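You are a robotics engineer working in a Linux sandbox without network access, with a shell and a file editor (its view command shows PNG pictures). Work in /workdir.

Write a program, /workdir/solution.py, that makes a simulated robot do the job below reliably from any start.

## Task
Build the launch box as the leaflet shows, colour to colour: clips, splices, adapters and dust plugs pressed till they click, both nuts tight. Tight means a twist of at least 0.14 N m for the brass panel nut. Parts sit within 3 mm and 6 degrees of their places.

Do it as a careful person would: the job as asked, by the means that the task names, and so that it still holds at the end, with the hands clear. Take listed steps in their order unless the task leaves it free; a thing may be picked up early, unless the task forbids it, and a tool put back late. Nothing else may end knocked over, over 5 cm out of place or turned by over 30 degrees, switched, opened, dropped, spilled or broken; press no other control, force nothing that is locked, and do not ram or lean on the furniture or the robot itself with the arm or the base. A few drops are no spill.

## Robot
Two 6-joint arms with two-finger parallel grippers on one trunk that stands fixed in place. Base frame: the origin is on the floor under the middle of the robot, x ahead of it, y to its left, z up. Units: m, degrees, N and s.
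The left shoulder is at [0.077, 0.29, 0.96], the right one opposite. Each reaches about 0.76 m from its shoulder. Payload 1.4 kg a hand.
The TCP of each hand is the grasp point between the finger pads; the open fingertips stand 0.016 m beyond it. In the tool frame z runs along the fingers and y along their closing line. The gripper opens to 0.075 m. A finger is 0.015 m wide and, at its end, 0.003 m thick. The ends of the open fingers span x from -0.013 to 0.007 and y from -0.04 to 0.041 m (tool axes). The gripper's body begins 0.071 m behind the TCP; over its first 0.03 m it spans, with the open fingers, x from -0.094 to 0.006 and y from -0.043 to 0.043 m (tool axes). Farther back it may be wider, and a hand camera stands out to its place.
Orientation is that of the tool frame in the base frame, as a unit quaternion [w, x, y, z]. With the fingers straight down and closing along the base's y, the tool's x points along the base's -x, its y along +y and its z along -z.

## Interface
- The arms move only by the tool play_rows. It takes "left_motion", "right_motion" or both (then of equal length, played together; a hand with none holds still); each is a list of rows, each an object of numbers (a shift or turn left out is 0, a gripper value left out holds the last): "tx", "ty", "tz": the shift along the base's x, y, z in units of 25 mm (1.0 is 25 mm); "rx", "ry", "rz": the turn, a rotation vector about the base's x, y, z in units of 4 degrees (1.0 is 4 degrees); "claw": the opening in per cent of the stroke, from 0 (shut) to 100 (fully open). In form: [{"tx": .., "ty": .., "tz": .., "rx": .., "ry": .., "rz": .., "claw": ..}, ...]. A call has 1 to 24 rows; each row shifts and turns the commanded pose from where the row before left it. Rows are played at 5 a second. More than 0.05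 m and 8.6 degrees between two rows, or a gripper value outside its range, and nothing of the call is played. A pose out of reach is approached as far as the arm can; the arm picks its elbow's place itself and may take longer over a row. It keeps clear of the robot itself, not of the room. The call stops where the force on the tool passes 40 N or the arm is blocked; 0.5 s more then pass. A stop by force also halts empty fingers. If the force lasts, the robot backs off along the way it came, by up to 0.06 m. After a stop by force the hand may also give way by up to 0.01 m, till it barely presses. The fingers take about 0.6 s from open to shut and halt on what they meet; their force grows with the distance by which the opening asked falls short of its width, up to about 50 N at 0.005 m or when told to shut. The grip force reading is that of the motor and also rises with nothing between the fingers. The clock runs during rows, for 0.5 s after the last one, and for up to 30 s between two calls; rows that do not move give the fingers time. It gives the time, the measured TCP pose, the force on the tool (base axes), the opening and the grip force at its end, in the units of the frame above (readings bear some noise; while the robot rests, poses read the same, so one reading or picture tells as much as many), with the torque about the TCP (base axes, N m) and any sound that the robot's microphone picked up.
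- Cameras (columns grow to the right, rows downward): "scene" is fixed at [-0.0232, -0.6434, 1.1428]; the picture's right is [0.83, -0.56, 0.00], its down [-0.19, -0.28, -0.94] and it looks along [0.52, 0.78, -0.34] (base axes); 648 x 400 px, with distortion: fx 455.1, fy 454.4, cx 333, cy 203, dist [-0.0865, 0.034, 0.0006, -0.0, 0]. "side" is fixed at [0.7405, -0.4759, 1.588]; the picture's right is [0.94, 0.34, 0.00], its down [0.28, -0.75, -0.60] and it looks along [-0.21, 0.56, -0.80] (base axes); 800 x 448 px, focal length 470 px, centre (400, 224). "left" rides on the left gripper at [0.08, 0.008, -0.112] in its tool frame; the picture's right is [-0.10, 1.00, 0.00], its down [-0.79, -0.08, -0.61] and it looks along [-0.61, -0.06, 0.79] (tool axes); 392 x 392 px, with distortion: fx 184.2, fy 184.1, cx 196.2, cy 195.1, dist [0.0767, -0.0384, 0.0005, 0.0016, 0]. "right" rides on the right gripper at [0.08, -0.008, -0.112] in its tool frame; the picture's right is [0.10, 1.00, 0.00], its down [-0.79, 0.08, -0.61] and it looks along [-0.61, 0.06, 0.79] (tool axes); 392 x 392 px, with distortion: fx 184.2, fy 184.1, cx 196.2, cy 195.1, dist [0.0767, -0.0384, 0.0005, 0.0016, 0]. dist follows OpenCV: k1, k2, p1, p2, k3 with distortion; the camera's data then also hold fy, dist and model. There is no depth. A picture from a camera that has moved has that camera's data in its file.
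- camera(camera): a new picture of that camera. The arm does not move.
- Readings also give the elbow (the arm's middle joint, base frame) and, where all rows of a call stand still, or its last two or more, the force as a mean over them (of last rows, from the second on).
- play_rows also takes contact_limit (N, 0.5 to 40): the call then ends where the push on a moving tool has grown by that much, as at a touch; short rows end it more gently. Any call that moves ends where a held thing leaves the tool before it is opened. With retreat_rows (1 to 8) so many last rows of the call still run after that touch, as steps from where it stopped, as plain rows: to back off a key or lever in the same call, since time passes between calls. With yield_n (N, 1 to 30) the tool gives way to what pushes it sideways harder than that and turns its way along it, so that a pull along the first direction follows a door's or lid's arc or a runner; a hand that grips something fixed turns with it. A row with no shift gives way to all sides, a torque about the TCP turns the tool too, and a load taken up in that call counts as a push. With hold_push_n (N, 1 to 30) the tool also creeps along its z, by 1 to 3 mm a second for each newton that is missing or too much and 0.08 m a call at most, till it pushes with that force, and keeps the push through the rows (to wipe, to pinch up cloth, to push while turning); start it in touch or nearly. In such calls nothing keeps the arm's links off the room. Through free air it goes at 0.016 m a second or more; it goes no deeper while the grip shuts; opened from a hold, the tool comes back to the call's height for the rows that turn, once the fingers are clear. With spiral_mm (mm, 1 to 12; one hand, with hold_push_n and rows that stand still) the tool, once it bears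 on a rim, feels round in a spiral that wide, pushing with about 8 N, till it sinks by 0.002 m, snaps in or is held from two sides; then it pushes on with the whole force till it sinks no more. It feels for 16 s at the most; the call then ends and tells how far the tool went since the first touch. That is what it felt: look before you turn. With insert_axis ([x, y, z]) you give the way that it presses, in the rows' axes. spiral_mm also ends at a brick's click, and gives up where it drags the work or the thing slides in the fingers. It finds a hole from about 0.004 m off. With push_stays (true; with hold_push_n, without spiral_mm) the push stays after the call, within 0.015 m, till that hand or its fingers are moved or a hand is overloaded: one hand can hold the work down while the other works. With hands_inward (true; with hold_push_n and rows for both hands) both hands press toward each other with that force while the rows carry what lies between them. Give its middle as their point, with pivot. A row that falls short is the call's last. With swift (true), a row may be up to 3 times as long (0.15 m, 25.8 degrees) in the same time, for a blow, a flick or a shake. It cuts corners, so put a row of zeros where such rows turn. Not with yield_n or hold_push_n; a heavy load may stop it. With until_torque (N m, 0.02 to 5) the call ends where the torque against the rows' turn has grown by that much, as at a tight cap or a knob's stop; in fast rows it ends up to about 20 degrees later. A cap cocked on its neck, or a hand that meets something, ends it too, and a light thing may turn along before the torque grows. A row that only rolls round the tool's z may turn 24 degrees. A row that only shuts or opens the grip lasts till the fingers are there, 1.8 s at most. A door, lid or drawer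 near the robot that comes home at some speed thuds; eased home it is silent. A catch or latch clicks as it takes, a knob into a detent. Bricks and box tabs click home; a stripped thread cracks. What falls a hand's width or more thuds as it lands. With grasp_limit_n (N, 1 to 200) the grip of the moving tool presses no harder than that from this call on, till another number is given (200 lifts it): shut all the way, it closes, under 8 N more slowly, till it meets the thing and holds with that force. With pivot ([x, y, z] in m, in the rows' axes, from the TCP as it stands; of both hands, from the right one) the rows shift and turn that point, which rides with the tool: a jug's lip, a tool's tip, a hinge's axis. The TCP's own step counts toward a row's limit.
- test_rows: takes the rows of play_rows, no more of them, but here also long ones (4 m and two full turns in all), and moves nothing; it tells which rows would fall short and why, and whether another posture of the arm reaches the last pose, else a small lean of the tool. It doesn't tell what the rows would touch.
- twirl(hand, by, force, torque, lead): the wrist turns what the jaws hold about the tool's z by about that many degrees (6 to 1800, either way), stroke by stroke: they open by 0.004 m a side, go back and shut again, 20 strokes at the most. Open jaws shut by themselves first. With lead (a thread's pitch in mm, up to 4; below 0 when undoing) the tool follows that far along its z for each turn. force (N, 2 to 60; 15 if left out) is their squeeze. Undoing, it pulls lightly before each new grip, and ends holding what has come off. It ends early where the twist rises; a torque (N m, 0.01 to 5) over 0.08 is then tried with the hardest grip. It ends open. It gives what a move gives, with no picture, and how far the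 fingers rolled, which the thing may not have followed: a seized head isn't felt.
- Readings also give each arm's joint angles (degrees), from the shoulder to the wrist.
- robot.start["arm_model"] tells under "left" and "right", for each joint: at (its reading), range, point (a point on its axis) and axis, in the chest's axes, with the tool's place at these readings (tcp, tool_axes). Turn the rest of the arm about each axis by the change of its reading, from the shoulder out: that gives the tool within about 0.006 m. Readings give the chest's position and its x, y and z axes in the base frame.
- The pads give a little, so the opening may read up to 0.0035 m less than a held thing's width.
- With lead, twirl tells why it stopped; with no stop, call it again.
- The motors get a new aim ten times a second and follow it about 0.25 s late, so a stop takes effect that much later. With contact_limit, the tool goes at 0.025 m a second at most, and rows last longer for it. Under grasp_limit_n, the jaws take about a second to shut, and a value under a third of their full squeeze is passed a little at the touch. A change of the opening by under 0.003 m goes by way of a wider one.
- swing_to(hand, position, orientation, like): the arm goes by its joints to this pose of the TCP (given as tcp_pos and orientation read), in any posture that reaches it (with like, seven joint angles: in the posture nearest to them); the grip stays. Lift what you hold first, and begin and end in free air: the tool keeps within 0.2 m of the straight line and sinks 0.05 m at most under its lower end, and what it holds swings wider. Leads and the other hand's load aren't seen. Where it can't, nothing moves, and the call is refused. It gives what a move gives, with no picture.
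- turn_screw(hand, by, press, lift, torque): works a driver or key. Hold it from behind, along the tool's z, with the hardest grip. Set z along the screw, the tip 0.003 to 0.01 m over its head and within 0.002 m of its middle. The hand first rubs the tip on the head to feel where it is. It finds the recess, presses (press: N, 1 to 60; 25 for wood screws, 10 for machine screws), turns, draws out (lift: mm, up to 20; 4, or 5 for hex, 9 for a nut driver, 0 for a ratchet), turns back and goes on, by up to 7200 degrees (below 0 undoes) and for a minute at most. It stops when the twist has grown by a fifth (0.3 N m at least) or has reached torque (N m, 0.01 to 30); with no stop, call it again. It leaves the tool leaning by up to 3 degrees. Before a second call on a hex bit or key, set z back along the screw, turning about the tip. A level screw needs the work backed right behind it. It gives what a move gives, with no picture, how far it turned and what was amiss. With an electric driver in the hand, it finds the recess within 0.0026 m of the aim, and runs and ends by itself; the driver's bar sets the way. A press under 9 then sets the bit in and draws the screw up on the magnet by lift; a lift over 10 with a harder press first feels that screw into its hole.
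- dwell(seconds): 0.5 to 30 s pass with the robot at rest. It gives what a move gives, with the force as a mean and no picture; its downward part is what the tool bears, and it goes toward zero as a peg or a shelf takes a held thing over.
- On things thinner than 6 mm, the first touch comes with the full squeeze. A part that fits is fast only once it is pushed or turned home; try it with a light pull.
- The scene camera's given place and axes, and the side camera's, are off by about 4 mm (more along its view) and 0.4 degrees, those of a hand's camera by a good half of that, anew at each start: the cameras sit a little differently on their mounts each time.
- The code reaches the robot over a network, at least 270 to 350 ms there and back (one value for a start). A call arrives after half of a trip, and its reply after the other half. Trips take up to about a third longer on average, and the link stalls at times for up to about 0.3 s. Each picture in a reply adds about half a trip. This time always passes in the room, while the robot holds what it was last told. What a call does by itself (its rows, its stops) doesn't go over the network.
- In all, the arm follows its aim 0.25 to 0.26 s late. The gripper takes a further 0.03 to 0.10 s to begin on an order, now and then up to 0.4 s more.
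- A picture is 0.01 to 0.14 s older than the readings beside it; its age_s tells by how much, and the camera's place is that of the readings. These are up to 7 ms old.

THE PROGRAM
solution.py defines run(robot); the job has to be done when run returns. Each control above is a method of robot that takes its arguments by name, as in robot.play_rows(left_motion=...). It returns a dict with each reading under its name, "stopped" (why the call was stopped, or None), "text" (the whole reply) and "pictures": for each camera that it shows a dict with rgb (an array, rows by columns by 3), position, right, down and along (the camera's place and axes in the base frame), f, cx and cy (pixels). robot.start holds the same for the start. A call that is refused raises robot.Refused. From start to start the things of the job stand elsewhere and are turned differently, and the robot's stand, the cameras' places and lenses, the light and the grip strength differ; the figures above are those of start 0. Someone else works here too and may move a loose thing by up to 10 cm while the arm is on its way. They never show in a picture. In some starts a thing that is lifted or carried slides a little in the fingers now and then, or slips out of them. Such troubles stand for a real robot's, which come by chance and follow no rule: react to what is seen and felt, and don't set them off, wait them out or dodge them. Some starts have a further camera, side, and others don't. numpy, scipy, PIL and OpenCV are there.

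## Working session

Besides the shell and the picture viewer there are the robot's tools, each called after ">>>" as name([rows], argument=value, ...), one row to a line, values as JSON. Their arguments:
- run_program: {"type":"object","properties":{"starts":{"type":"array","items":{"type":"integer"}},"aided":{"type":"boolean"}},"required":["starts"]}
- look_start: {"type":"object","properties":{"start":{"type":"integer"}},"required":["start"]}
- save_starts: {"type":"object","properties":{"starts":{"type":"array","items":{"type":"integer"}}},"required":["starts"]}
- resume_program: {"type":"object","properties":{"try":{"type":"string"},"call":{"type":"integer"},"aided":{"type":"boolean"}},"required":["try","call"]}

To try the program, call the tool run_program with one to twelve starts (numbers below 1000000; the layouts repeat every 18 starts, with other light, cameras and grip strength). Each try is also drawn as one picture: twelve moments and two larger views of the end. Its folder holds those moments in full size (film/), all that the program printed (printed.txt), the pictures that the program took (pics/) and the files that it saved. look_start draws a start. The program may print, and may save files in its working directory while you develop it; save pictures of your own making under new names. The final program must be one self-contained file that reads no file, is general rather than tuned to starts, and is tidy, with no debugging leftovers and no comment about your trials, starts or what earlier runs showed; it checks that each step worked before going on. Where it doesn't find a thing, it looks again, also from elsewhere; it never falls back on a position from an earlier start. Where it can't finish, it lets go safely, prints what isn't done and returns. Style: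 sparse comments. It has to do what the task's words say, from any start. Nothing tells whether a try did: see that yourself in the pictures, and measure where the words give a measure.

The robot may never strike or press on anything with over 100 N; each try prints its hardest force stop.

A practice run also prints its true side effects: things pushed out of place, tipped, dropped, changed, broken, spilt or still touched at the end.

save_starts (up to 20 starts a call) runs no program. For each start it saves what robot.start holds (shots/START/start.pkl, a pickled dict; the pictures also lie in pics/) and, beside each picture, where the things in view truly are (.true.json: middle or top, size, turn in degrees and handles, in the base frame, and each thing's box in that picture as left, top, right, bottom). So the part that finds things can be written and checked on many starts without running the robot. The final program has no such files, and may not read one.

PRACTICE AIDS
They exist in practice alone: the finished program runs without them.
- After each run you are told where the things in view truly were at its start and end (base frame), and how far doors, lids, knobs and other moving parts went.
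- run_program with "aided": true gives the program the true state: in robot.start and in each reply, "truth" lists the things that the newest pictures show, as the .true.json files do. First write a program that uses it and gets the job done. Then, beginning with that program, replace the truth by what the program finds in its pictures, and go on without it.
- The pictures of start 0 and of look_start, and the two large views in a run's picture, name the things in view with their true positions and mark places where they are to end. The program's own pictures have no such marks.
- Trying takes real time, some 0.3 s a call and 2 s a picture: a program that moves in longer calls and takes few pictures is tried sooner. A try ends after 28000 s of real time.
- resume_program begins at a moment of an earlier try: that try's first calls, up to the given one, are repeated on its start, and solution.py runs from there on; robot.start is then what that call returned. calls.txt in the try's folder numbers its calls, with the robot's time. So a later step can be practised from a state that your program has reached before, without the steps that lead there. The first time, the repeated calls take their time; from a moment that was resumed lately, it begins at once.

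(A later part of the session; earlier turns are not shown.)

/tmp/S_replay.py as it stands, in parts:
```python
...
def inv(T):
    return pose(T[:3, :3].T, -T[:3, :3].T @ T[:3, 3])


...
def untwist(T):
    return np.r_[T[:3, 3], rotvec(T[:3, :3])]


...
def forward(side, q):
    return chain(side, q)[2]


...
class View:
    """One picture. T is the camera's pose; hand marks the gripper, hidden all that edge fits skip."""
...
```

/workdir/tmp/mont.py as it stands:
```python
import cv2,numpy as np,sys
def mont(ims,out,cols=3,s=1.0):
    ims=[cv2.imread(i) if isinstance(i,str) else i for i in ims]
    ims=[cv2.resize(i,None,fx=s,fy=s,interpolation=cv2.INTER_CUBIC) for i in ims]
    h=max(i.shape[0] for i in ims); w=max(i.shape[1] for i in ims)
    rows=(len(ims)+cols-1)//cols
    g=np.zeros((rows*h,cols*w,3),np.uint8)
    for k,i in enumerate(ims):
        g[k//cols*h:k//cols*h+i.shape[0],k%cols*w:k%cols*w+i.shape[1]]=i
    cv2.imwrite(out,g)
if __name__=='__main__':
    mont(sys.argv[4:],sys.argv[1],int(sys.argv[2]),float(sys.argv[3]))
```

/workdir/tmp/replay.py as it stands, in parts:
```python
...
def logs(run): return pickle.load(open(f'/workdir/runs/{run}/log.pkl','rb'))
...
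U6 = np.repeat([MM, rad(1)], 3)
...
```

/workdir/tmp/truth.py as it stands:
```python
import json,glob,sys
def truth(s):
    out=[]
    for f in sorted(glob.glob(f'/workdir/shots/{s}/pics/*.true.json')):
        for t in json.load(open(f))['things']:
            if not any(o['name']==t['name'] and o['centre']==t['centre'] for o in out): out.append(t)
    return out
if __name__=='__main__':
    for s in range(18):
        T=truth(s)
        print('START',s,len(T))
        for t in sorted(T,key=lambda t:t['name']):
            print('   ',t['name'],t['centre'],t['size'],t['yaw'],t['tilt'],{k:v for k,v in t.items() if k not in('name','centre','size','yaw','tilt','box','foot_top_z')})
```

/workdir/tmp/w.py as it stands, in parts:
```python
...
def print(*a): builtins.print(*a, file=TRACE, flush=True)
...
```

```bash
cd /workdir; cat tmp/dev.py; cat tmp/replay.py; ls runs | tail -12; cat mk.sh
```

```text
# ---- development wrapper
import pickle, time, os, sys, traceback
np.set_printoptions(precision=2, suppress=True, linewidth=200)
deg = np.degrees
LOG = []
def note(r):
    return [l for l in r['text'].split('\n') if l and not l.startswith(('time:', 'left_', 'right_', 'chest', 'left joints', 'right joints', 'stopped', 'stops so far'))]
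class Spy:
    def __init__(s, robot): s.r = robot; s.start = robot.start; s.n = 0; s.truth = robot.start.get('truth'); s.tag = ''; s.Refused = robot.Refused; s.t = 0
    def __getattr__(s, name):
        if name.startswith('_'): raise AttributeError(name)
        def call(**kw):
            r = getattr(s.r, name)(**kw); s.n += 1
            if name == 'camera': s.pic = r['pictures'][kw['camera']]; s.truth = r.get('truth')
            else:
                s.t = r['time']
                F = max(norm(r['left_force']), norm(r['right_force']))
                if F > 32: print('  !', s.n, name, 'F', np.array(r['left_force']), np.array(r['right_force']))
                if note(r) or r['stopped'] and 'torque grew' not in r['stopped']: print('  !', s.n, name, r['stopped'], str(note(r))[:150])
            return r
        return call
_look = Arm.look
def look(a):
    v = _look(a); r = a.robot
    if hasattr(r, 'pic'):
        v.index = len(LOG); LOG.append(dict(kind='cam', tag='%s %s' % (r.tag, sys._getframe(1).f_code.co_name), h=a.side, pic=r.pic, truth=r.truth, T=v.T, tool=v.tool, q=v.q, lash=v.lash, width=v.width, n=r.n, t=r.t))
    return v
Arm.look = look
import sys, pickle, importlib.util, numpy as np, cv2
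sys.path.insert(0,'/workdir/tmp')
from truth import truth
import glob
src='\n\n\n'.join(open(f).read() for f in sorted(glob.glob('/workdir/src/[a-h]_*.py')))
open('/tmp/S_replay.py','w').write(src)
spec = importlib.util.spec_from_file_location('S', '/tmp/S_replay.py'); S = importlib.util.module_from_spec(spec); sys.modules['S'] = S; spec.loader.exec_module(S)
from S import *
np.set_printoptions(precision=2, suppress=True, linewidth=200)
class R: pass
def load(run):
    L=pickle.load(open(f'/workdir/runs/{run}/log.pkl','rb')); st=pickle.load(open(f'/workdir/runs/{run}/state.pkl','rb'))
    r=R(); r.start=st['start']; job=Job(r); return job,L,st
def mkview(job,l):
    v=View(l['pic']); v.arm=getattr(job,l['h']); v.q,v.lash,v.width=l['q'],l['lash'],l['width']; v.arm.locate(v); return v
def all_truth(L,s=None):
    out=[]
    for l in L:
        for t in l.get('truth') or []:
            if not any(o['name']==t['name'] and norm(np.array(o['centre'])-t['centre'])<.01 for o in out): out.append(t)
    return out
def thue(t):
    w=t['name'].split(); return CLASS.get(w[0]) or {'hub':RED,'mechanical':PURPLE}.get(w[0])
class Stub(Arm):
    def __init__(s, tool): s._t = tool; s.load = None
    tool = property(lambda s: s._t)
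def logs(run): return pickle.load(open(f'/workdir/runs/{run}/log.pkl','rb'))
def scene(l):
    v = View(l['pic']); v.T, v.tool, v.width = l['T'], l['tool'], l['width']
    v.fingers = v.covered([apply(v.tool, X) for X in hand_pieces(v.width + 1.5 * MM)]); v.hand = v.hidden = grown(v.fingers, 3)
    b = Bench(); arm = Stub(v.tool); v.arm = arm
    for kind, hue, T, on in l['things']:
        t = getattr(b, kind) if kind in ('case', 'panel') else Thing(kind, hue); t.known = True
        if kind not in ('case', 'panel'): b.parts.append(t)
        t.on = arm if on == 'held' else getattr(b, on) if on else None
        t.local = T if t.on is None else inv(v.tool if on == 'held' else t.on.T) @ T
        if on == 'held': arm.load = t
    return b, v, arm
U6 = np.repeat([MM, rad(1)], 3)
def resurvey(run, verbose=False):
    s = int(run.split('start')[1]); r = R(); r.start = pickle.load(open(f'/workdir/shots/{s}/start.pkl', 'rb')); job = Job(r); b = job.bench; views = []
    L = logs(run); n = next((i for i, l in enumerate(L) if 'things' in l and len(l['things']) > 5), len(L))
    for i, l in enumerate(L[:min(n, 36)]):
        v = mkview(job, l); ok = b.calibrate(v); views.append(v)
        if verbose: print(i, l['h'], l['tag'], ok, [(k, round(sc, 2)) for k, M, sc in l.get('spot', [])])
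    for v in views: v.arm.locate(v)
    for f in b.frames: f.put(job.rig.place(f.kind))
    b.chart(views)
    for i, v in enumerate(views):
        old = list(b.parts); b.notice(v)
        for p in b.parts:
            if p not in old: p.born = i
    return job, views, L
def overlay(b, view, k=2):
    img = cv2.resize(np.uint8(view.rgb), None, fx=k, fy=k, interpolation=cv2.INTER_CUBIC)
    def dots(uv, c):
        for u, v in (uv + .5) * k - .5: cv2.circle(img, (int(u * 16), int(v * 16)), 10, c, -1, cv2.LINE_AA, 4)
    for f in b.frames:
        try: dots(view.pixel(apply(f.T, visible_edges(view, b.model(f), inv(view.T) @ f.T)[0])), (0, 255, 0))
        except Exception: pass
    for p in b.parts:
        if (p.centre - view.T[:3, 3]) @ view.T[:3, 2] > .03: dots(view.pixel(p.hull), (255, 255, 255) if p.on else (255, 0, 255))
    return img[..., ::-1].copy()
def state(run, name):
    for n in ('Spy',): setattr(S, n, object)
    return pickle.load(open(f'/workdir/runs/{run}/{name}.pkl', 'rb'))
def survey(s):
    L = pickle.load(open(f'/tmp/survey{s}.pkl', 'rb')); sc = [scene(l) for l in L]
    return sc[0][0], [x[1] for x in sc], L
031_start0
031_start1
031_start10
031_start11
031_start12
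031_start13
031_start14
031_start16
031_start4
031_start6
031_start7
031_start9
#!/bin/bash
# usage: mk.sh extra files...
cd /workdir; python3 - "$@" <<'P'
import sys,glob
fs=sorted(glob.glob('src/[a-h]_*.py'))+sys.argv[1:]
open('solution.py','w').write('\n\n\n'.join(open(f).read().strip('\n') for f in fs)+'\n')
P
python3 -m py_compile solution.py && wc -l solution.py
```

```bash
cd /workdir; cat tmp/fake.py; cat tmp/t59.py; cat tmp/t39.py; cat tmp/t60.py
```

```text
"""Kinematic stand-in for logic tests: python3 tmp/fake.py START [seed]"""
import sys, pickle, time, importlib.util, os
import numpy as np, cv2
sys.path.insert(0, '/workdir/tmp')
from truth import truth
spec = importlib.util.spec_from_file_location('S', os.environ.get('SOL', '/workdir/solution.py')); S = importlib.util.module_from_spec(spec); sys.modules['S'] = S; spec.loader.exec_module(S)
from S import pose, rot, rot_x, rot_y, rot_z, inv, apply, forward, inverse, rad, norm, unit, UP, MM, TABLE, SIGN, flat, Rotation, shifted, tilt_of, yaw_of, wrap
KIND = {'plug': 'plug', 'adapter': 'adapter', 'nut': 'nut', 'clip': 'clip', 'splice': 'splice', 'spool': 'spool', 'case': 'case', 'panel': 'panel'}
COL = dict(nut='brass', clip='red', splice='purple')
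WIDTH = dict(spool=55, clip=23, nut=20.7)
class Th:
    def __init__(s, kind, colour, T, form=None):
        s.kind, s.colour, s.local, s.on = kind, colour, T, None; s.form = form or (S.Solids(S.case_solids()) if kind == 'case' else S.Solids(S.panel_solids()) if kind == 'panel' else S.SHAPE[kind]); s.fast = False; s.turn = 0
    @property
    def T(s): return s.local if s.on is None else s.on.T @ s.local
class FArm:
    def __init__(s, side, q, rng):
        s.side, s.q, s.aim, s.w, s.held = side, q.copy(), q.copy(), .075, None; s.off = rng.normal(0, 1, 6) * rad([.4, .5, .6, 2, 1, 2]); s.cmd = forward(side, q); s.tz = 0; s.lash = np.zeros(6)
    @property
    def T(s): return forward(s.side, s.q + s.off + s.lash)
class Fake:
    class Refused(Exception): pass
    def __init__(s, n, seed=0):
        s.rng = rng = np.random.default_rng(n * 100 + seed); st = pickle.load(open(f'/workdir/shots/{n % 18}/start.pkl', 'rb')); s.t = 0; s.pics = 0; s.heard = ''
        s.things = []
        for t in truth(n % 18):
            kind = KIND.get(t['name'].split()[-1])
            if not kind: continue
            th = Th(kind, COL.get(kind, t['name'].split()[0]), None); R = rot_z(rad(t['yaw'])); c = np.array(t['centre'])
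            if t['tilt'] > 60 and kind in ('adapter', 'plug', 'nut'): R = R @ th.form.sides()[0]
            th.local = pose(R, np.r_[c[:2], TABLE - (th.form.hull @ R.T)[:, 2].min()] - (R @ th.form.middle) * [1, 1, 0]); s.things.append(th)
        s.case, s.panel = [next(t for t in s.things if t.kind == k) for k in ('case', 'panel')]
        for kind, colour in (('adapter', 'teal'), ('plug', 'teal'), ('tray', 'white')):
            if any(t.kind == kind and t.colour == colour for t in s.things): continue
            while True:
                p = np.array([rng.uniform(.36, .66), rng.uniform(-.38, .1), TABLE])
                if min(t.form.distances(apply(inv(t.T), p[None]))[0] for t in s.things) > (.08 if kind == 'tray' else .05): break
            s.things.append(Th(kind, colour, flat(p[0], p[1], rng.uniform(-3, 3)), S.Solids([S.box(0, 0, 0, 6, 70, 70, 'white')]) if kind == 'tray' else None))
        s.arms = {}; s.cam = {}; s.pic0 = st['pictures']
        for h in ('left', 'right'):
            j, e = st[h + '_joint angles'], SIGN[h]; q = rad([e * j[0], j[1], j[3], j[4], e * (j[5] - 90), e * j[6]]); s.arms[h] = FArm(h, q, rng); s.cam[h] = inv(forward(h, q)) @ S.View(st['pictures'][h]).T
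        v = S.View(st['pictures']['left']); s.rays = {h: S.View(st['pictures'][h]).rays(np.stack(np.meshgrid(np.arange(392), np.arange(392)), -1).reshape(-1, 2)) for h in s.arms}
        s.start = s.reply(); s.start['pictures'] = st['pictures']; s.events = []
    def reply(s, stopped=None):
        r = dict(stopped=stopped, text=s.heard, time=s.t); s.heard = ''
        for h, a in s.arms.items():
            T = forward(h, a.q); *xyz, w = Rotation.from_matrix(T[:3, :3]).as_quat(); d = np.degrees(a.q); e = SIGN[h]
            r.update({h + '_tcp_pos': T[:3, 3].round(4).tolist(), h + '_orientation': np.round([w, *xyz], 3).tolist(), h + '_force': [0, 0, 0], h + '_torque': [0, 0, a.tz], h + '_grip_width': round(a.w, 4), h + '_grip_force': 0,
                      h + '_joint angles': np.round([e * d[0], d[1], 0, d[2], d[3], 90 + e * d[4], e * d[5]], 1).tolist()})
        return r
    def seats(s, th):
        k = th.kind
        if k in ('spool', 'clip'): return [(s.case, flat(x * MM, y * MM, 0, z * MM), e * MM, t * MM) for c, (x, y) in S.HUBS.items() for z, e, t in [(4, 23.2, 2) if k == 'spool' else (30.5, 7.8, 1.1)]]
        if k == 'splice': return [(s.case, flat(x * MM, y * MM, 0, .0165), .003, .0019) for x, y in S.CRADLES]
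        if k == 'panel': return [(s.case, flat(0, 0, 0, .05), .008, .0012)]
        if k == 'nut': return [(s.case, flat(x * MM, y * MM, 0, .0525), .0055, .0015) for x, y in S.STUDS]
        if k in ('adapter', 'plug'): return [(s.panel, flat(x * MM, y * MM, 0, z * MM), e * MM, .001) for x, y in S.PORTS.values() for z, e in [(-9, 11) if k == 'adapter' else (9, 7.6)]]
        return []
    def support(s, th, T, pushed=False):
        """height by which th at T must rise; the seat it is in"""
        for f, L, entry, tol in s.seats(th):
            D = inv(f.T @ L) @ T; d = norm(D[:2, 3]); yaw = 0 if th.kind in ('spool', 'clip', 'nut') else abs(wrap(yaw_of(D), 2 * np.pi if th.kind == 'panel' else np.pi))
            if d < .008 and D[2, 3] < entry + .02:
                inside = getattr(th, 'inside', False) and D[2, 3] < entry
                if inside or d < tol and yaw < rad(.8 if th.kind == 'panel' else 5) and tilt_of(D) < rad(7):
                    stop = 0 if pushed or th.fast or th.kind in ('spool', 'panel') else .002
                    if th.kind == 'nut': stop = .005 - th.turn / 360 * MM
                    th.inside = D[2, 3] < entry - .0003
                    return stop - D[2, 3], (f, L)
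                return entry - D[2, 3], None
        th.inside = False
        return TABLE - apply(T, th.form.hull)[:, 2].min(), None
    def step(s, a, aim, pushed=False):
        a.aim = aim; fr = S.FRICTION; off = -rad([0, .2, 0, .05, 0, 0]); q0 = a.q.copy(); q = np.clip(a.q, aim - off - fr, aim - off + fr)
        q = q + (q != a.q) * s.rng.normal(0, 1, 6) * S.SCATTER * .7; a.q = q; a.lash = np.clip(a.lash - (q - q0), -S.BACKLASH, S.BACKLASH)
        th = a.held
        if th:
            if th.kind == 'nut' and th.inside_flag:
                dz = -np.degrees(wrap(yaw_of(a.T) - yaw_of(forward(a.side, q0 + a.off)))); th.turn = min(1830, th.turn + dz); a.tz = .33 if th.turn >= 1830 else .05
            if th.fast:
                D = th.T[2, 3] - (a.T @ a.grip)[2, 3]
                a.q[1] += D / S.tool_jacobian(a.side, a.q)[2, 1]
                if th.kind == 'nut': th.local[2, 3] = .0575 - th.turn / 360 * MM
                return
            for _ in range(2):
                up, seat = s.support(th, a.T @ a.grip, pushed)
                if up > 0: a.q[1] += up / S.tool_jacobian(a.side, a.q)[2, 1]
            th.on = None; th.local = a.T @ a.grip; th.inside_flag = bool(seat) and th.inside
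            if seat and th.inside and (pushed and up > -1e-4 and th.kind not in ('spool', 'panel', 'nut') or th.kind == 'nut' and th.turn > 200): s.fit(th, seat); s.heard = 'heard: snap' * (th.kind != 'nut')
        X = apply(a.T, S.hand_points(a.w)[::2])
        if X[:, 2].min() < TABLE - .001: s.event('hand in table %.1f' % ((TABLE - X[:, 2].min()) * 1e3))
        for t in s.things:
            if t is not th:
                Y = apply(inv(t.T), X); Y = Y[norm(Y - t.form.middle, axis=1) < t.form.radius]
                if len(Y) and t.form.distances(Y).min() < -.001: s.event(f'hand in {t.colour} {t.kind}')
    def event(s, e):
        if not s.events or s.events[-1] != e: print('   [fake] %.0f' % s.t, e)
        s.events.append(e)
    def fit(s, th, seat):
        f, L = seat; th.on = f; th.local = L @ pose(rot_z(yaw_of(inv(f.T) @ th.T) * 0 if th.kind != 'splice' else 0)); th.fast = th.kind not in ('spool', 'panel'); s.event(f'fitted {th.colour} {th.kind}')
    def claw(s, a, w):
        if a.held and w > a.w + .001:
            th = a.held; a.held = None; a.tz = 0
            if not th.fast:
                up, seat = s.support(th, th.T)
                if seat and (th.kind in ('spool', 'panel')): s.fit(th, seat)
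                elif seat: T = th.T; th.on = seat[0]; th.local = seat[1] @ pose(p=UP * (.005 - th.turn / 360 * MM if th.kind == 'nut' else .002))
                else:
                    T = th.T
                    if -up > .006: s.event(f'dropped {th.kind} from {-up * 1e3:.0f}')
                    Rs = [np.eye(3)] + (th.form.sides() if th.kind in S.SHAPE else []) + [rot_x(np.pi)]; Rs += [R @ rot_z(np.pi) for R in Rs]
                    R0 = max(Rs, key=lambda R: R[2] @ T[2, :3]) if not (th.kind in S.SHAPE and th.form.lathed and 50 < np.degrees(tilt_of(T)) < 130) else T[:3, :3]
                    R = rot(S.aligning(T[:3, :3] @ R0[2], UP)) @ T[:3, :3]; c = apply(T, th.form.middle); th.local = pose(R, c - R @ th.form.middle); th.local[2, 3] += TABLE - apply(th.local, th.form.hull)[:, 2].min()
        if a.held: return
        if w < a.w:
            best = None
            pad = np.array([(x, y, z) for x in (-.004, 0, .004) for z in np.arange(.0015, .015, .0016) for y in np.linspace(-a.w / 2, a.w / 2, 120)])
            for th in s.things:
                hit = th.form.distances(apply(inv(th.T) @ a.T, pad)) < 0
                if hit.any() and (best is None or th.form.radius < best[0].form.radius): best = th, pad[hit, 1].min(), pad[hit, 1].max()
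            if best and best[2] - best[1] > w:
                th, lo, hi = best; a.w = hi - lo; a.held = th; a.grip = shifted(inv(a.T) @ th.T, [0, -(lo + hi) / 2, 0]); th.inside_flag = th.on is not None; th.inside = th.on is not None; return
        a.w = w
    def play_rows(s, left_motion=None, right_motion=None, swift=False, hold_push_n=None, until_torque=None, **kw):
        a, rows = (s.arms['left'], left_motion) if left_motion else (s.arms['right'], right_motion); s.t += .85 + .2 * len(rows); assert len(rows) <= 24
        for r in rows:
            d = np.array([r.get(k, 0) for k in ('tx', 'ty', 'tz', 'rx', 'ry', 'rz')]) * np.repeat([.025, rad(4)], 3); k = 3 if swift else 1
            if norm(d[:3]) > .05 * k or norm(d[3:]) > rad(8.6) * k: raise s.Refused('row too long')
        for r in rows:
            d = np.array([r.get(k, 0) for k in ('tx', 'ty', 'tz', 'rx', 'ry', 'rz')]) * np.repeat([.025, rad(4)], 3); a.cmd = pose(rot(d[3:]) @ a.cmd[:3, :3], a.cmd[:3, 3] + d[:3])
            if 'claw' in r: s.claw(a, r['claw'] / 100 * .075)
            q = inverse(a.side, a.cmd)
            if S.slack(q) < -.01: s.heard = 'out of reach'; return s.reply()
            s.step(a, q)
            if until_torque and a.tz > .3 and not getattr(a, 'tight', 0): a.tight = 1; return s.reply('torque')
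        a.tight = 0
        if hold_push_n and a.held:
            th = a.held; up, seat = s.support(th, th.T, True)
            if seat: s.fit(th, seat); s.heard = 'heard: snap'; a.q = inverse(a.side, shifted(a.T, UP * min(up, 0))) - a.off - a.lash
        return s.reply()
    def swing_to(s, hand, position, orientation, like):
        a = s.arms[hand]; w, *xyz = orientation; a.cmd = pose(Rotation.from_quat([*xyz, w]).as_matrix(), position); s.t += 1.5; q = inverse(hand, a.cmd)
        if q is None: raise s.Refused('no')
        for x in np.linspace(a.aim, q, 5)[1:]: s.step(a, x)
        return s.reply()
    def dwell(s, seconds): s.t += seconds; return s.reply()
    def camera(s, camera):
        a = s.arms[camera]; C = a.T @ s.cam[camera]; eye = C[:3, 3]; rays = s.rays[camera] @ C[:3, :3].T; s.t += .55; s.pics += 1
        depth = np.where(rays[:, 2] < -1e-3, (TABLE - eye[2]) / np.minimum(rays[:, 2], -1e-3), 9); X = eye + rays * depth[:, None]
        on = (X[:, 0] > .3) & (X[:, 0] < .9) & (abs(X[:, 1] - .12) < .62); img = np.where(on[:, None], np.array(S.RGB['table'], float), np.array([70., 90, 130])); depth[~on] = 9
        for th in s.things:
            T = th.T; c = apply(T, th.form.middle) - eye; i = np.flatnonzero(c @ c - (rays @ c) ** 2 < th.form.radius ** 2)
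            if not len(i): continue
            e, r = apply(inv(T), eye), rays[i] @ T[:3, :3]; d, k = th.form.cast(e, r); m = d < depth[i]; i, d, k, r = i[m], d[m], k[m], r[m]
            col = np.array([dict(S.RGB, shade=(115, 113, 108)).get(x[3]) or dict(dark=np.array(S.RGB.get(th.colour, (0, 0, 0))) * .35, light=(150, 105, 210)).get(x[3], S.RGB.get(th.colour)) if x[3] != 'none' else (60, 60, 62) for x in th.form.solids], float)
            P = (e + r * d[:, None] - th.form.mid[k]) / th.form.half[k]; n = np.where(abs(P) > .9999, np.sign(P), 0); side = th.form.round[k] & (n[:, 2] == 0); n[side, :2] = P[side, :2]
            img[i] = col[k] * (.6 + .42 * (n @ T[2, :3]).clip(0, 1) ** 2)[:, None]; depth[i] = d
        img = img.reshape(392, 392, 3); pic = dict(s.pic0[camera]); R = forward(camera, a.q) @ s.cam[camera]
        pic.update(position=R[:3, 3].round(4), right=R[:3, 0].round(4), down=R[:3, 1].round(4), along=R[:3, 2].round(4)); v = S.View.__new__(S.View); v.f = np.array([pic['f'], pic['fy']]); v.c = np.array([pic['cx'], pic['cy']]); v.k = pic['dist']; v.T = C; v.hidden = np.zeros((392, 392), bool)
        img[v.covered([apply(a.T, X) for X in S.hand_pieces(a.w + .001)])] = 40
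        pic['rgb'] = np.uint8(np.clip(cv2.GaussianBlur(img, (5, 5), .8) + s.rng.normal(0, 1.5, img.shape), 0, 255)); s.last = pic['rgb']
        return dict(pictures={camera: pic})
if __name__ == '__main__':
    n = int(sys.argv[1]); os.makedirs(f'/tmp/fake{n}', exist_ok=True); os.chdir(f'/tmp/fake{n}'); r = Fake(n, int(sys.argv[2]) if len(sys.argv) > 2 else 0); t0 = time.time()
    try: S.run(r)
    finally:
        print('FAKE', n, 'sim %.0f' % r.t, 'real %.0f' % (time.time() - t0), 'pics', r.pics, 'fitted', sum(t.on is not None for t in r.things), 'tight', [t.turn >= 1830 for t in r.things if t.kind == 'nut'], 'hits', sorted({e for e in r.events if not e.startswith('fitted') and 'table' not in e}))
from replay import *
# list pictures in call range with truth and estimate of a kind
run,kind,a,z=sys.argv[1],sys.argv[2],int(sys.argv[3]),int(sys.argv[4]); L=logs(run)
for i,l in enumerate(L):
    if a<=l['n']<=z:
        est=[(T,on) for k,h,T,on in l.get('things',[]) if k==kind and on in(None,'held')]
        tr=[t for t in l['truth'] or [] if kind in t['name']]
        tip=apply(l['tool'],[0,0,TIP])
        e=min(est,key=lambda e:norm(e[0][:3,3]-tip),default=None); t=min(tr,key=lambda t:norm(np.array(t['centre'])-tip),default=None)
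        print(i,l['n'],l['h'][0],l['tag'].split()[-1],'w%.1f'%(l['width']*1e3),'tip',(tip-[0,0,TABLE])*1e3,'p%.0f'%np.degrees(np.arccos(-l['tool'][2,2])),'est',e and (apply(e[0],SHAPE[kind].middle)-[0,0,TABLE])*1e3,'true',t and (np.array(t['centre'])-[0,0,TABLE])*1e3,t and t.get('turn_deg',t.get('turn')), t and np.array(t['size'])*1e3)
from replay import *
from mont import mont
ims=[]
for a in sys.argv[3:]:
    run,ii=a.split(':'); L=logs(run)
    for i in ii.split(','):
        l=L[int(i)]; b,v,arm=scene(l); k=int(sys.argv[2]); im=overlay(b,v,k); im=im[:300*k] if k<3 else im[110*k:230*k,136*k:256*k]; im=im.copy(); cv2.putText(im,f"{run[3:]}:{i} {l['tag']}",(3,14),0,.5,(255,255,255),1); ims.append(im)
mont(ims,'/workdir/tmp/a.png',int(sys.argv[1]))
from replay import *
from mont import mont
# crops round a kind's estimate: cols zoom halfsize kind RUN:i,j
cols,k,h,kind=int(sys.argv[1]),int(sys.argv[2]),int(sys.argv[3]),sys.argv[4]; ims=[]
for a in sys.argv[5:]:
    run,ii=a.split(':'); L=logs(run)
    for i in ii.split(','):
        l=L[int(i)]; b,v,arm=scene(l); c=[p for p in b.parts if p.kind==kind and (p.on is None or p.held)]
        p=min(c,key=lambda p:norm(v.pixel(p.centre)-[196,130])); u=np.clip(v.pixel(p.centre),h,392-h).astype(int)
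        im=cv2.resize(np.uint8(v.rgb[u[1]-h:u[1]+h,u[0]-h:u[0]+h]),None,fx=k,fy=k,interpolation=cv2.INTER_CUBIC)[...,::-1].copy()
        cv2.putText(im,f"{run[9:]}:{i} {l['tag'].split()[-1]}",(3,14),0,.5,(255,255,255),1); ims.append(im)
mont(ims,'/workdir/tmp/a.png',cols)
```

```bash
cd /workdir; sed -n 300,312p runs/031_start10/calls.txt | cut -c1-260; ls runs/031_start10 | head -50; ls runs | head -80 | tr '\n' ' '; ls -t tmp | head -8
```

```text
300 400.0 s play_rows
301 401.4 s play_rows
302 401.7 s camera
303 403.2 s dwell
304 403.6 s camera
305 405.1 s dwell
306 405.4 s camera
307 407.0 s dwell
308 407.3 s camera
309 408.8 s dwell
310 409.1 s camera
311 410.6 s dwell
312 411.7 s swing_to
calls.txt
film
film.png
log.pkl
pics
printed.txt
solution.py
st_1120.pkl
st_1317.pkl
st_1649.pkl
st_1807.pkl
st_195.pkl
st_2094.pkl
st_2344.pkl
st_240.pkl
st_2594.pkl
st_278.pkl
st_2823.pkl
st_324.pkl
st_404.pkl
st_493.pkl
st_545.pkl
st_573.pkl
st_679.pkl
st_720.pkl
st_872.pkl
tr_1107.pkl
tr_1646.pkl
tr_2091.pkl
tr_2341.pkl
tr_2591.pkl
tr_2820.pkl
tr_3061.pkl
tr_542.pkl
tr_570.pkl
tr_676.pkl
tr_717.pkl
trace.txt
trouble_1107.png
trouble_1646.png
trouble_2091.png
trouble_2341.png
trouble_2591.png
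trouble_2820.png
trouble_3061.png
trouble_542.png
trouble_570.png
trouble_676.png
trouble_717.png
002_start1 003_start0 004_start0 004_start11 004_start5 005_start0 005_start12 005_start13 005_start17 005_start3 005_start9 006_start0 006_start15 007_start15 008_start15 009_start15 010_start15 011_start12 011_start9 012_start9 013_start12 014_start12 015_start12 016_start9 017_start15 018_start15 019_start15 020_start15 021_start15 022_start15 023_start18 023_start19 023_start20 023_start21 023_start22 023_start23 023_start24 023_start25 023_start26 023_start27 023_start28 023_start29 024_start1 024_start10 024_start13 024_start16 024_start4 024_start6 024_start7 024_start9 025_start12 025_start15 025_start2 025_start3 025_start5 025_start8 026_start12 026_start15 026_start2 026_start3 026_start5 026_start8 027_start0 027_start1 027_start10 027_start11 027_start13 027_start14 027_start16 027_start17 027_start4 027_start6 027_start7 027_start9 028_start0 028_start11 028_start14 028_start9 029_start2 029_start3 a.png
t60.py
t59.py
t58.py
t57.py
t56.py
t55.py
t54.py
```

```bash
cd /workdir/tmp; cat t56.py t57.py; python3 - <<'P'
from replay import *
# in older runs (read q) compare the picture pose with the readings
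for run in ['027_start10','027_start4','029_start2','026_start5','028_start9']:
    L=logs(run)
    for h in ('left','right'):
        M=[inv(forward(h,l['q']))@View.__new__(View).__class__(l['pic']).T for l in L if l.get('h')==h and 'pic' in l][:120]
        if len(M)<5: continue
        E=np.array([untwist(inv(M[0])@m) for m in M])/U6
        print(run,h,len(E),'mean',E.mean(0),'sd',E.std(0),'max',abs(E-np.median(E,0)).max(0))
P
```

```text
from replay import *
for s in (9,0,12,13):
    L=logs('005_start%d'%s); out=[]
    for l in L:
        if l['kind']=='move': mv=l
        if l['kind']!='cam' or l['h']!='left': continue
        r=l['r'] if l['r'] and 'left_tcp_pos' in l['r'] else mv['r']
        j=r['left_joint angles']; e=SIGN['left']; q=rad([e*j[0],j[1],j[3],j[4],e*(j[5]-90),e*j[6]])
        w,*xyz=r['left_orientation']; T=pose(Rotation.from_quat([*xyz,w]).as_matrix(),r['left_tcp_pos']); C=View(l['pic']).T
        out.append((q,gap(forward('left',q),T)/U6,inv(T)@C,inv(forward('left',q))@C))
    C0=out[0][2]
    A=np.array([np.r_[np.degrees(q[5]),g,untwist(inv(C0)@c)/U6] for q,g,c,c2 in out]); A=A[A[:,0].argsort()]
    print(s); print(A[::4])
from replay import *
import json,os
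def T(f):
    p=json.load(open(f)); U,_,Vt=np.linalg.svd(np.column_stack([p['right'],p['down'],p['along']])); return pose(U@Vt,p['position'])
D={}
for s in (9,1,13,4,16):
    run='031_start%d'%s; L=logs(run)
    fs={int(os.path.basename(f).split('_')[0]):f for f in glob.glob(f'/workdir/runs/{run}/pics/*.json') if 'true' not in f}
    ns=sorted(fs); pos=[np.array(json.load(open(fs[n]))['position']) for n in ns]
    # groups of five pictures two apart
    groups=[]; g=[ns[0]]
    for a,b in zip(ns,ns[1:]):
        if b-a==2 and norm(T(fs[a])[:3,3]-T(fs[b])[:3,3])<.006: g.append(b)
        else: groups.append(g); g=[b]
    P=np.array([l['pic']['position'] for l in L])
    for g in groups:
        if len(g)>=3:
            l=L[norm(P-T(fs[g[-1]])[:3,3],axis=1).argmin()]; k=l['tag'].split()[-1]
            D.setdefault(k,[]).append([norm(gap(T(fs[g[0]]),T(fs[g[1]]))[:3])/MM,np.degrees(norm(gap(T(fs[g[0]]),T(fs[g[1]]))[3:])),norm(gap(T(fs[g[1]]),T(fs[g[2]]))[:3])/MM])
for k,v in D.items(): print(k,len(v),'1->2 mm',np.percentile(np.array(v)[:,0],[50,90,99,100]),'deg',np.percentile(np.array(v)[:,1],[50,90,100]),'2->3',np.percentile(np.array(v)[:,2],[50,90,100]))
027_start10 left 58 mean [-0.03  0.2   0.07  0.05 -0.    0.02] sd [0.12 0.12 0.07 0.03 0.02 0.02] max [0.42 0.24 0.14 0.05 0.07 0.06]
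027_start10 right 19 mean [-0.13  0.06 -0.04  0.01  0.01  0.03] sd [0.08 0.09 0.05 0.02 0.01 0.02] max [0.15 0.17 0.14 0.04 0.03 0.03]
027_start4 left 115 mean [ 0.25 -0.07  0.05 -0.01 -0.04 -0.04] sd [0.15 0.13 0.06 0.03 0.02 0.03] max [0.4  0.38 0.24 0.08 0.07 0.07]
027_start4 right 56 mean [ 0.23 -0.08  0.09 -0.   -0.04 -0.04] sd [0.13 0.11 0.05 0.02 0.02 0.02] max [0.38 0.25 0.13 0.05 0.06 0.07]
029_start2 left 21 mean [ 0.09 -0.04  0.03  0.01 -0.01 -0.02] sd [0.07 0.14 0.1  0.03 0.01 0.01] max [0.14 0.27 0.29 0.08 0.02 0.03]
026_start5 left 109 mean [-0.11 -0.04  0.   -0.01  0.02  0.01] sd [0.13 0.1  0.04 0.02 0.03 0.02] max [0.49 0.28 0.23 0.06 0.1  0.07]
026_start5 right 21 mean [-0.04  0.07  0.01  0.    0.01  0.  ] sd [0.06 0.09 0.04 0.02 0.01 0.01] max [0.17 0.18 0.1  0.04 0.03 0.03]
028_start9 left 62 mean [ 0.16  0.06  0.06  0.01 -0.03 -0.02] sd [0.09 0.09 0.08 0.02 0.02 0.02] max [0.24 0.22 0.23 0.07 0.05 0.04]
028_start9 right 39 mean [ 0.14 -0.06 -0.05 -0.03 -0.03 -0.03] sd [0.13 0.09 0.06 0.02 0.03 0.02] max [0.36 0.18 0.15 0.05 0.06 0.07]
```

```bash
cd /workdir/tmp; export OMP_NUM_THREADS=1; python3 t57.py; python3 t56.py | head -60
```

```text
look_at 117 1->2 mm [0.14 0.27 2.93 4.7 ] deg [0.02 0.05 0.63] 2->3 [0.1  0.21 1.03]
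calibrate 40 1->2 mm [0.14 0.23 1.19 1.66] deg [0.02 0.03 0.32] 2->3 [0.14 0.17 0.22]
set_down 12 1->2 mm [0.16 1.22 2.19 2.3 ] deg [0.03 0.12 0.15] 2->3 [0.14 0.55 1.12]
sight 73 1->2 mm [0.14 0.24 0.74 1.35] deg [0.02 0.04 0.49] 2->3 [0.14 0.24 0.42]
take 29 1->2 mm [0.1  0.55 1.42 1.45] deg [0.01 0.19 0.34] 2->3 [0.1  0.28 1.52]
seat_frame 484 1->2 mm [0.14 0.22 0.95 2.9 ] deg [0.01 0.03 0.54] 2->3 [0.1  0.17 1.34]
fit 28 1->2 mm [0.17 0.24 3.48 3.59] deg [0.03 0.04 0.97] 2->3 [0.17 0.3  0.55]
check_panel 4 1->2 mm [0.22 0.22 0.22 0.22] deg [0.04 0.04 0.04] 2->3 [0.22 0.24 0.24]
9
[[-107.      0.     -0.02   -0.17    0.09   -0.05   -0.01    0.      0.      0.      0.      0.      0.  ]
 [ -80.7     0.08    0.24    0.26    0.01    0.01    0.03    0.64   -0.19    0.39   -0.11    0.08   -0.06]
 [ -66.3     0.14   -0.38    0.42   -0.08   -0.07   -0.05    0.49   -0.59    0.17   -0.08    0.06    0.09]
 [ -46.8     0.21   -0.29    0.29   -0.09   -0.      0.02    0.56   -0.41   -0.13   -0.12    0.04    0.07]
 [  -5.5    -0.09   -0.12   -0.46    0.04    0.04   -0.07    0.31   -0.39   -0.01    0.01    0.1     0.1 ]
 [  12.9     0.04    0.17   -0.24    0.02   -0.01   -0.09    0.58   -0.32   -0.03    0.11    0.09    0.07]
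 [  45.7    -0.41   -0.42   -0.16   -0.03    0.06    0.02    0.16   -0.06   -0.55    0.06    0.12    0.11]
 [  85.7    -0.05   -0.39    0.4    -0.04    0.01   -0.07   -0.19   -0.52   -0.09    0.19    0.05   -0.01]]
0
[[-108.3     0.05    0.59   -0.25    0.04    0.1     0.03    0.21    0.07    0.25   -0.     -0.11   -0.02]
 [ -96.      0.63    0.28    0.09   -0.04   -0.11    0.07    0.61    0.19   -0.22   -0.02    0.15    0.05]
 [ -63.9    -0.33   -0.06   -0.21    0.07    0.09   -0.06    0.6     0.21    0.56   -0.06   -0.06   -0.06]
 [ -41.9    -0.05   -0.13   -0.55   -0.02    0.09   -0.09    0.29    0.07    0.55   -0.09    0.02   -0.03]
 [  -4.      0.13   -0.41    0.05   -0.05   -0.04   -0.07    0.52    0.17    0.35   -0.07    0.04   -0.01]
 [  14.6     0.46    0.12   -0.05    0.03    0.04    0.08    0.1    -0.9    -0.36   -0.03   -0.01   -0.  ]
 [  43.2    -0.26   -0.02   -0.36   -0.01    0.09    0.01    0.27    0.34    0.43   -0.01   -0.05   -0.06]
 [  45.6     0.02    0.19   -0.47   -0.06   -0.04    0.02    0.24    0.01   -0.31    0.06   -0.04   -0.03]
 [  80.7    -0.     -0.44   -0.42   -0.09    0.03   -0.01    0.72   -0.18   -0.21    0.01   -0.03    0.02]]
12
[[-111.      0.19    0.06   -0.38    0.05   -0.05    0.01    0.35    0.19   -0.15    0.09    0.07    0.02]
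 [ -98.1    -0.23   -0.03   -0.58    0.01    0.09   -0.06    0.33    0.39    0.16    0.06    0.05    0.03]
 [ -88.2    -0.43   -0.41    0.06    0.     -0.02   -0.12    0.59    0.77    0.06    0.1     0.1    -0.07]
 [ -78.      0.47    0.3    -0.1     0.03    0.02    0.      0.5     0.02    0.03    0.05    0.1    -0.03]
 [ -47.7    -0.37    0.59   -0.74    0.14    0.08    0.21    0.83    0.29   -0.01    0.14   -0.14   -0.  ]
 [ -21.      0.11    0.01   -0.11   -0.01    0.06    0.06    0.67   -0.17   -0.21    0.04   -0.      0.04]
 [  14.5     0.22    0.23   -0.09    0.02   -0.08   -0.03    0.43    0.19   -0.14    0.09   -0.05   -0.11]
 [  98.7     0.1     0.06    0.15   -0.04   -0.03    0.06    0.62   -0.25   -0.09    0.02   -0.04    0.02]]
13
[[-100.      0.21    0.03   -0.13    0.01    0.05   -0.04   -1.5    -0.25    0.44   -0.06    0.12   -0.1 ]
 [ -94.     -0.24   -0.36    0.02   -0.01   -0.02   -0.15   -1.53   -0.16    0.64   -0.06    0.16   -0.07]
 [ -67.9     0.31    0.04    0.09    0.01   -0.01    0.02   -1.32    0.26    0.18   -0.08    0.06   -0.07]
 [ -43.1     0.17    0.38    0.06    0.01   -0.      0.01   -1.42   -0.21    0.46   -0.02    0.12   -0.09]
 [  -7.5    -0.13   -0.6    -0.23    0.08    0.03   -0.02   -0.9     0.34    0.87    0.01    0.08    0.01]
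 [   9.7     0.13    0.14    0.12   -0.01   -0.07    0.1    -0.53    0.55    0.8    -0.02    0.1    -0.02]
 [  29.      0.      0.02   -0.27    0.07   -0.08    0.06   -0.72    0.5     0.5     0.09    0.09   -0.05]
 [  97.9    -0.11   -0.51   -0.15   -0.04   -0.1    -0.12    0.      0.      0.      0.      0.      0.  ]]
```

```bash
cd /workdir; for s in 0 1 4 9 13 16; do echo == $s; grep -E "stroke|tighten" runs/031_start$s/trace.txt | head -26 | cut -c1-120; done
```

```text
== 0
 1068 #813  tighten nut 1
         stroke 193 total 193 Tz 0.10 F [ 3.4 -0.5  0.4] 
         stroke 192 total 385 Tz 0.08 F [ 8.6  2.  -1.5] 
         stroke 192 total 577 Tz 0.10 F [4.  0.6 0.2] 
         stroke 191 total 768 Tz 0.11 F [ 6.   2.4 -1.5] 
         stroke 192 total 960 Tz 0.10 F [ 6.1  1.6 -2.7] 
         stroke 191 total 1151 Tz 0.08 F [ 7.4  3.1 -1.9] 
         stroke 192 total 1343 Tz 0.01 F [ 3.9  1.6 -0.4] 
         stroke 191 total 1535 Tz 0.09 F [ 5.6  2.  -2.2] 
         stroke 191 total 1725 Tz 0.31 F [ 5.3  1.6 -1.3] 
         stroke 142 total 1868 Tz -0.09 F [ 3.7  1.  -0.7] row 4 (left hand): the held t
         stroke 111 total 1978 Tz -0.03 F [-1.1  0.4  0.8] row 23 (left hand): the held 
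         stroke 98 total 2076 Tz -0.07 F [-0.3  0.  -0.6] row 20 (left hand): the held 
         stroke 83 total 2159 Tz 0.05 F [ 0.6 -0.2  0.7] row 17 (left hand): the held 
         stroke 86 total 2245 Tz -0.09 F [2.3 0.6 0.1] row 19 (left hand): the held 
         stroke 102 total 2348 Tz -0.07 F [ 2.9  0.7 -0.1] row 22 (left hand): the held 
         stroke 109 total 2456 Tz -0.05 F [ 7.   1.9 -0.8] row 23 (left hand): the held 
         stroke 73 total 2530 Tz -0.03 F [-1.2 -0.4  0.2] row 16 (left hand): the held 
         stroke 69 total 2599 Tz -0.07 F [ 4.7  1.7 -0.4] row 16 (left hand): the held 
         stroke 105 total 2704 Tz -0.09 F [ 2.5 -0.8 -1.1] row 22 (left hand): the held 
         stroke 81 total 2785 Tz -0.02 F [-3.3 -1.1  0.7] row 18 (left hand): the held 
 1541 #1094  tighten nut 1
         stroke 191 total 2976 Tz 0.12 F [ 1.6 -1.1  1.1] 
         stroke 121 total 3096 Tz -0.06 F [-2.6 -0.4 -0.5] row 24 (left hand): the held 
         stroke 85 total 3182 Tz -0.04 F [-3.6 -1.5  0.3] row 18 (left hand): the held 
         stroke 114 total 3296 Tz -0.09 F [-4.1 -1.4  0. ] row 24 (left hand): the held 
== 1
 1504 #1258  tighten nut 1
         stroke 192 total 192 Tz 0.09 F [6.7 0.1 0.2] 
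         stroke 193 total 385 Tz 0.07 F [ 5.8  0.3 -0.8] 
         stroke 193 total 578 Tz 0.06 F [ 4.  -0.1 -2.4] 
         stroke 193 total 772 Tz 0.07 F [ 5.7  0.9 -1.2] 
         stroke 192 total 964 Tz 0.07 F [ 4.6  0.4 -1.7] 
         stroke 192 total 1156 Tz 0.07 F [ 4.2  0.3 -0.4] 
         stroke 192 total 1348 Tz 0.06 F [4.2 0.8 0. ] 
         stroke 191 total 1539 Tz -0.01 F [-0.4  0.4  0.3] row 12 (left hand): the torqu
         stroke 192 total 1731 Tz 0.22 F [ 6.3 -0.3 -0.6] 
         stroke 80 total 1811 Tz -0.07 F [ 0.  -1.1  0.4] row 18 (left hand): the held 
         stroke 188 total 1999 Tz 0.24 F [ 2.  -1.3 -1.4] 
         stroke 73 total 2072 Tz -0.11 F [7.5 2.7 1.1] row 16 (left hand): the held 
         stroke 188 total 2260 Tz 0.32 F [ 5.6 -0.2  0.9] 
         stroke 191 total 2451 Tz 0.32 F [ 5.2  0.3 -0.5] 
         stroke 111 total 2562 Tz -0.02 F [-1.9  0.6 -0.1] row 23 (left hand): the held 
         stroke 188 total 2750 Tz 0.37 F [ 5.8 -1.2 -0.1] 
         stroke 191 total 2941 Tz 0.34 F [ 8.8  0.  -2.4] 
         stroke 74 total 3015 Tz -0.07 F [-2.8  0.5 -0.8] row 16 (left hand): the held 
         stroke 190 total 3205 Tz 0.41 F [-0.5 -1.4  0.2] 
         stroke 75 total 3280 Tz -0.05 F [-3.5 -0.6  1.2] row 17 (left hand): the held 
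 2336 #1828  tighten nut 1
         stroke 192 total 3471 Tz 0.30 F [ 6.6  0.8 -0.7] 
         stroke 190 total 3662 Tz 0.36 F [ 5.5  0.6 -0.9] 
         stroke 190 total 3852 Tz 0.32 F [ 7.9  1.  -1.9] 
         stroke 190 total 4042 Tz 0.22 F [ 7.   0.5 -0.4] 
== 4
 1207 #987  tighten nut 1
         stroke 193 total 193 Tz 0.11 F [4.9 3.6 0.3] 
         stroke 193 total 386 Tz 0.10 F [ 5.4  4.2 -0.5] 
         stroke 195 total 580 Tz 0.08 F [6.2 3.5 1. ] 
         stroke 195 total 776 Tz 0.10 F [3.4 2.5 0.4] 
         stroke 194 total 970 Tz 0.10 F [4.8 2.7 0. ] 
         stroke 194 total 1164 Tz 0.05 F [4.3 2.7 0.6] 
         stroke 193 total 1357 Tz 0.11 F [ 8.5  5.9 -1.1] 
         stroke 15 total 1372 Tz -0.07 F [2.7 4.2 1.9] row 5 (left hand): the torque
         stroke 20 total 1393 Tz -0.05 F [-0.4  0.   1.1] row 5 (left hand): the torque
         stroke 32 total 1424 Tz -0.09 F [3.5 4.2 2. ] row 8 (left hand): the torque
 2207 #1747  tighten nut 2
         stroke 193 total 193 Tz 0.11 F [8.3 1.3 0.5] 
         stroke 194 total 388 Tz 0.11 F [ 7.   1.7 -0.9] 
         stroke 192 total 580 Tz 0.07 F [6.7 2.1 0. ] 
         stroke 195 total 774 Tz 0.09 F [8.1 1.7 0.3] 
         stroke 194 total 968 Tz 0.09 F [ 5.7  1.6 -0.3] 
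         stroke 195 total 1163 Tz 0.08 F [6.5 1.1 0.2] 
         stroke 195 total 1358 Tz 0.05 F [ 5.1 -0.2 -0.2] 
         stroke 3 total 1362 Tz -0.07 F [3.5 1.9 1.1] row 4 (left hand): the torque
         stroke 170 total 1532 Tz -0.09 F [-1.5  0.7  0.6] row 9 (left hand): the torque
         stroke 20 total 1552 Tz -0.14 F [1.7 1.2 1.2] row 6 (left hand): the torque
         stroke 90 total 1642 Tz -0.05 F [-9.3 -3.8 -0.3] row 20 (left hand): the held 
         stroke 125 total 1768 Tz 0.01 F [ 0.3  0.1 -0.3] row 24 (left hand): the held 
         stroke 182 total 1950 Tz -0.06 F [-6.2 -2.2  0. ] row 12 (left hand): the held 
         stroke 125 total 2075 Tz -0.02 F [-4.1 -2.  -0.2] row 24 (left hand): the held 
== 9
 1479 #1158  tighten nut 1
         stroke 193 total 193 Tz 0.13 F [ 0.6 -1.1 -1.2] 
         stroke 192 total 386 Tz 0.10 F [ 8.   0.8 -1.7] 
         stroke 194 total 580 Tz 0.06 F [ 0.  -0.9 -0.7] 
         stroke 193 total 773 Tz 0.12 F [ 6.6  1.1 -0.3] 
         stroke 193 total 966 Tz 0.05 F [ 4.8 -0.1 -2.5] 
         stroke 194 total 1160 Tz 0.08 F [ 5.2  1.2 -1.2] 
         stroke 194 total 1354 Tz 0.05 F [ 7.2  0.4 -1.2] 
         stroke 182 total 1536 Tz -0.16 F [-4.3  0.8  0.5] row 12 (left hand): the torqu
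         stroke 81 total 1617 Tz -0.05 F [ 2.9 -0.6 -0.7] row 17 (left hand): the held 
         stroke 94 total 1711 Tz -0.05 F [ 2.8 -0.1 -0.2] row 20 (left hand): the held 
         stroke 90 total 1801 Tz -0.04 F [ 1.2 -0.4  0. ] row 20 (left hand): the held 
         stroke 76 total 1877 Tz -0.02 F [ 0.1 -0.1  0.8] row 17 (left hand): the held 
         stroke 188 total 2066 Tz 0.45 F [ 1.3 -1.  -0.9] 
         stroke 99 total 2165 Tz -0.01 F [-4.2  0.   0. ] row 21 (left hand): the held 
         stroke 87 total 2252 Tz -0.01 F [-0.4  0.6  0. ] row 19 (left hand): the held 
         stroke 102 total 2354 Tz -0.06 F [-2.   0.1 -0.1] row 22 (left hand): the held 
         stroke 95 total 2449 Tz -0.08 F [ 1.9  0.9 -0.9] row 21 (left hand): the held 
         stroke 181 total 2630 Tz -0.05 F [-1.2 -0.2  0.3] row 12 (left hand): the held 
         stroke 192 total 2822 Tz 0.25 F [ 5.8 -0.5 -0.3] 
         stroke 84 total 2906 Tz -0.04 F [ 0.1 -1.  -1.3] row 18 (left hand): the held 
 2036 #1508  tighten nut 1
         stroke 190 total 3096 Tz 0.24 F [ 4.3  0.1 -0.4] 
         stroke 105 total 3201 Tz -0.05 F [-2.4 -1.   0.5] row 22 (left hand): the held 
         stroke 120 total 3321 Tz -0.03 F [ 1.8 -0.1 -0.5] row 24 (left hand): the held 
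         stroke 189 total 3510 Tz 0.30 F [8.2 0.4 0.5] 
== 13
 1278 #977  tighten nut 1
         stroke 193 total 193 Tz 0.07 F [ 4.8  0.7 -0.2] 
         stroke 192 total 385 Tz 0.12 F [ 9.2  0.7 -0.2] 
         stroke 193 total 578 Tz 0.08 F [ 5.1 -0.5  0.2] 
         stroke 191 total 769 Tz 0.06 F [4.  0.  2.4] 
         stroke 193 total 962 Tz 0.07 F [4.8 0.8 0.4] 
         stroke 193 total 1155 Tz 0.05 F [ 6.4  0.5 -0.8] 
         stroke 192 total 1347 Tz 0.10 F [ 6.5  1.5 -0.4] 
         stroke 18 total 1365 Tz -0.10 F [3.6 2.7 1.2] row 6 (left hand): the torque
         stroke 157 total 1522 Tz -0.15 F [-1.8  0.9 -0.5] row 7 (left hand): the torque
         stroke 110 total 1632 Tz -0.01 F [-1.  -1.2  0.4] row 23 (left hand): the held 
         stroke 189 total 1822 Tz 0.37 F [ 8.2 -0.2 -1.2] 
         stroke 188 total 2010 Tz -0.05 F [-5.5 -1.4  0. ] row 12 (left hand): the held 
         stroke 101 total 2111 Tz -0.05 F [ 5.7  1.7 -0.7] row 22 (left hand): the held 
         stroke 81 total 2192 Tz -0.05 F [-4.6 -1.6 -0.1] row 18 (left hand): the held 
         stroke 49 total 2241 Tz -0.12 F [1.5 1.  0.8] row 11 (left hand): the torqu
         stroke 192 total 2433 Tz 0.23 F [ 4.5  0.4 -0.6] 
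         stroke 85 total 2518 Tz -0.07 F [4.7 0.7 0.5] row 19 (left hand): the held 
         stroke 168 total 2686 Tz -0.03 F [-3.5 -0.7 -1.8] row 10 (left hand): the held 
         stroke 105 total 2792 Tz -0.05 F [-0.1 -0.6 -1. ] row 22 (left hand): the held 
         stroke 86 total 2878 Tz -0.03 F [-4.2 -0.6 -0.9] row 19 (left hand): the held 
 1795 #1284  tighten nut 1
         stroke 192 total 3070 Tz 0.30 F [ 7.9  0.3 -0.3] 
         stroke 90 total 3160 Tz -0.04 F [ 0.2  0.6 -0.6] row 20 (left hand): the held 
         stroke 14 total 3174 Tz -0.13 F [0.  0.6 0.2] row 5 (left hand): the torque
         stroke 141 total 3315 Tz -0.05 F [-3.  -0.8 -0.4] row 5 (left hand): the held t
== 16
 1018 #778  tighten nut 1
         stroke 193 total 193 Tz 0.08 F [8.6 3.5 0.3] 
         stroke 192 total 385 Tz 0.13 F [ 6.1  3.  -1.2] 
         stroke 194 total 579 Tz 0.08 F [ 6.1  3.4 -1.1] 
         stroke 194 total 773 Tz 0.10 F [ 1.5 -1.6 -0.1] 
         stroke 194 total 967 Tz 0.06 F [ 6.   2.2 -0.2] 
         stroke 195 total 1162 Tz 0.05 F [ 6.2  2.5 -1. ] 
         stroke 194 total 1356 Tz 0.09 F [ 6.2  2.1 -1.8] 
         stroke 177 total 1534 Tz -0.18 F [-3.9 -1.3 -1. ] row 10 (left hand): the torqu
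         stroke 191 total 1725 Tz 0.32 F [4.3 0.5 0.1] 
         stroke 192 total 1917 Tz 0.31 F [ 5.5  1.7 -0.6] 
         stroke 123 total 2041 Tz -0.06 F [-1.5 -1.7 -0.8] row 24 (left hand): the held 
         stroke 189 total 2229 Tz 0.46 F [6.1 1.3 0.5] 
         stroke 191 total 2420 Tz 0.37 F [-0.1 -1.3  0.4] 
         stroke 194 total 2614 Tz 0.35 F [ 9.   2.5 -0.7] 
         stroke 192 total 2806 Tz 0.28 F [ 4.3  0.9 -1.7] 
         stroke 115 total 2921 Tz -0.07 F [-2.3 -2.2 -2.4] row 24 (left hand): the held 
         stroke 29 total 2950 Tz -0.11 F [2.2 2.1 1.7] row 7 (left hand): the torque
         stroke 125 total 3075 Tz 0.02 F [-1.1 -1.2 -0.1] row 24 (left hand): the held 
         stroke 6 total 3081 Tz -0.17 F [3.3 3.4 0.2] row 3 (left hand): the torque
         stroke 192 total 3273 Tz 0.22 F [ 4.1  1.4 -0.5] 
 1523 #1057  tighten nut 1
         stroke 192 total 3465 Tz 0.19 F [ 5.1  1.8 -0.1] 
         stroke 193 total 3658 Tz 0.24 F [ 5.4  1.8 -0.1] 
         stroke 193 total 3851 Tz 0.17 F [ 7.4  2.7 -0.3] 
         stroke 193 total 4044 Tz 0.31 F [ 9.2  3.7 -0.6] 
```

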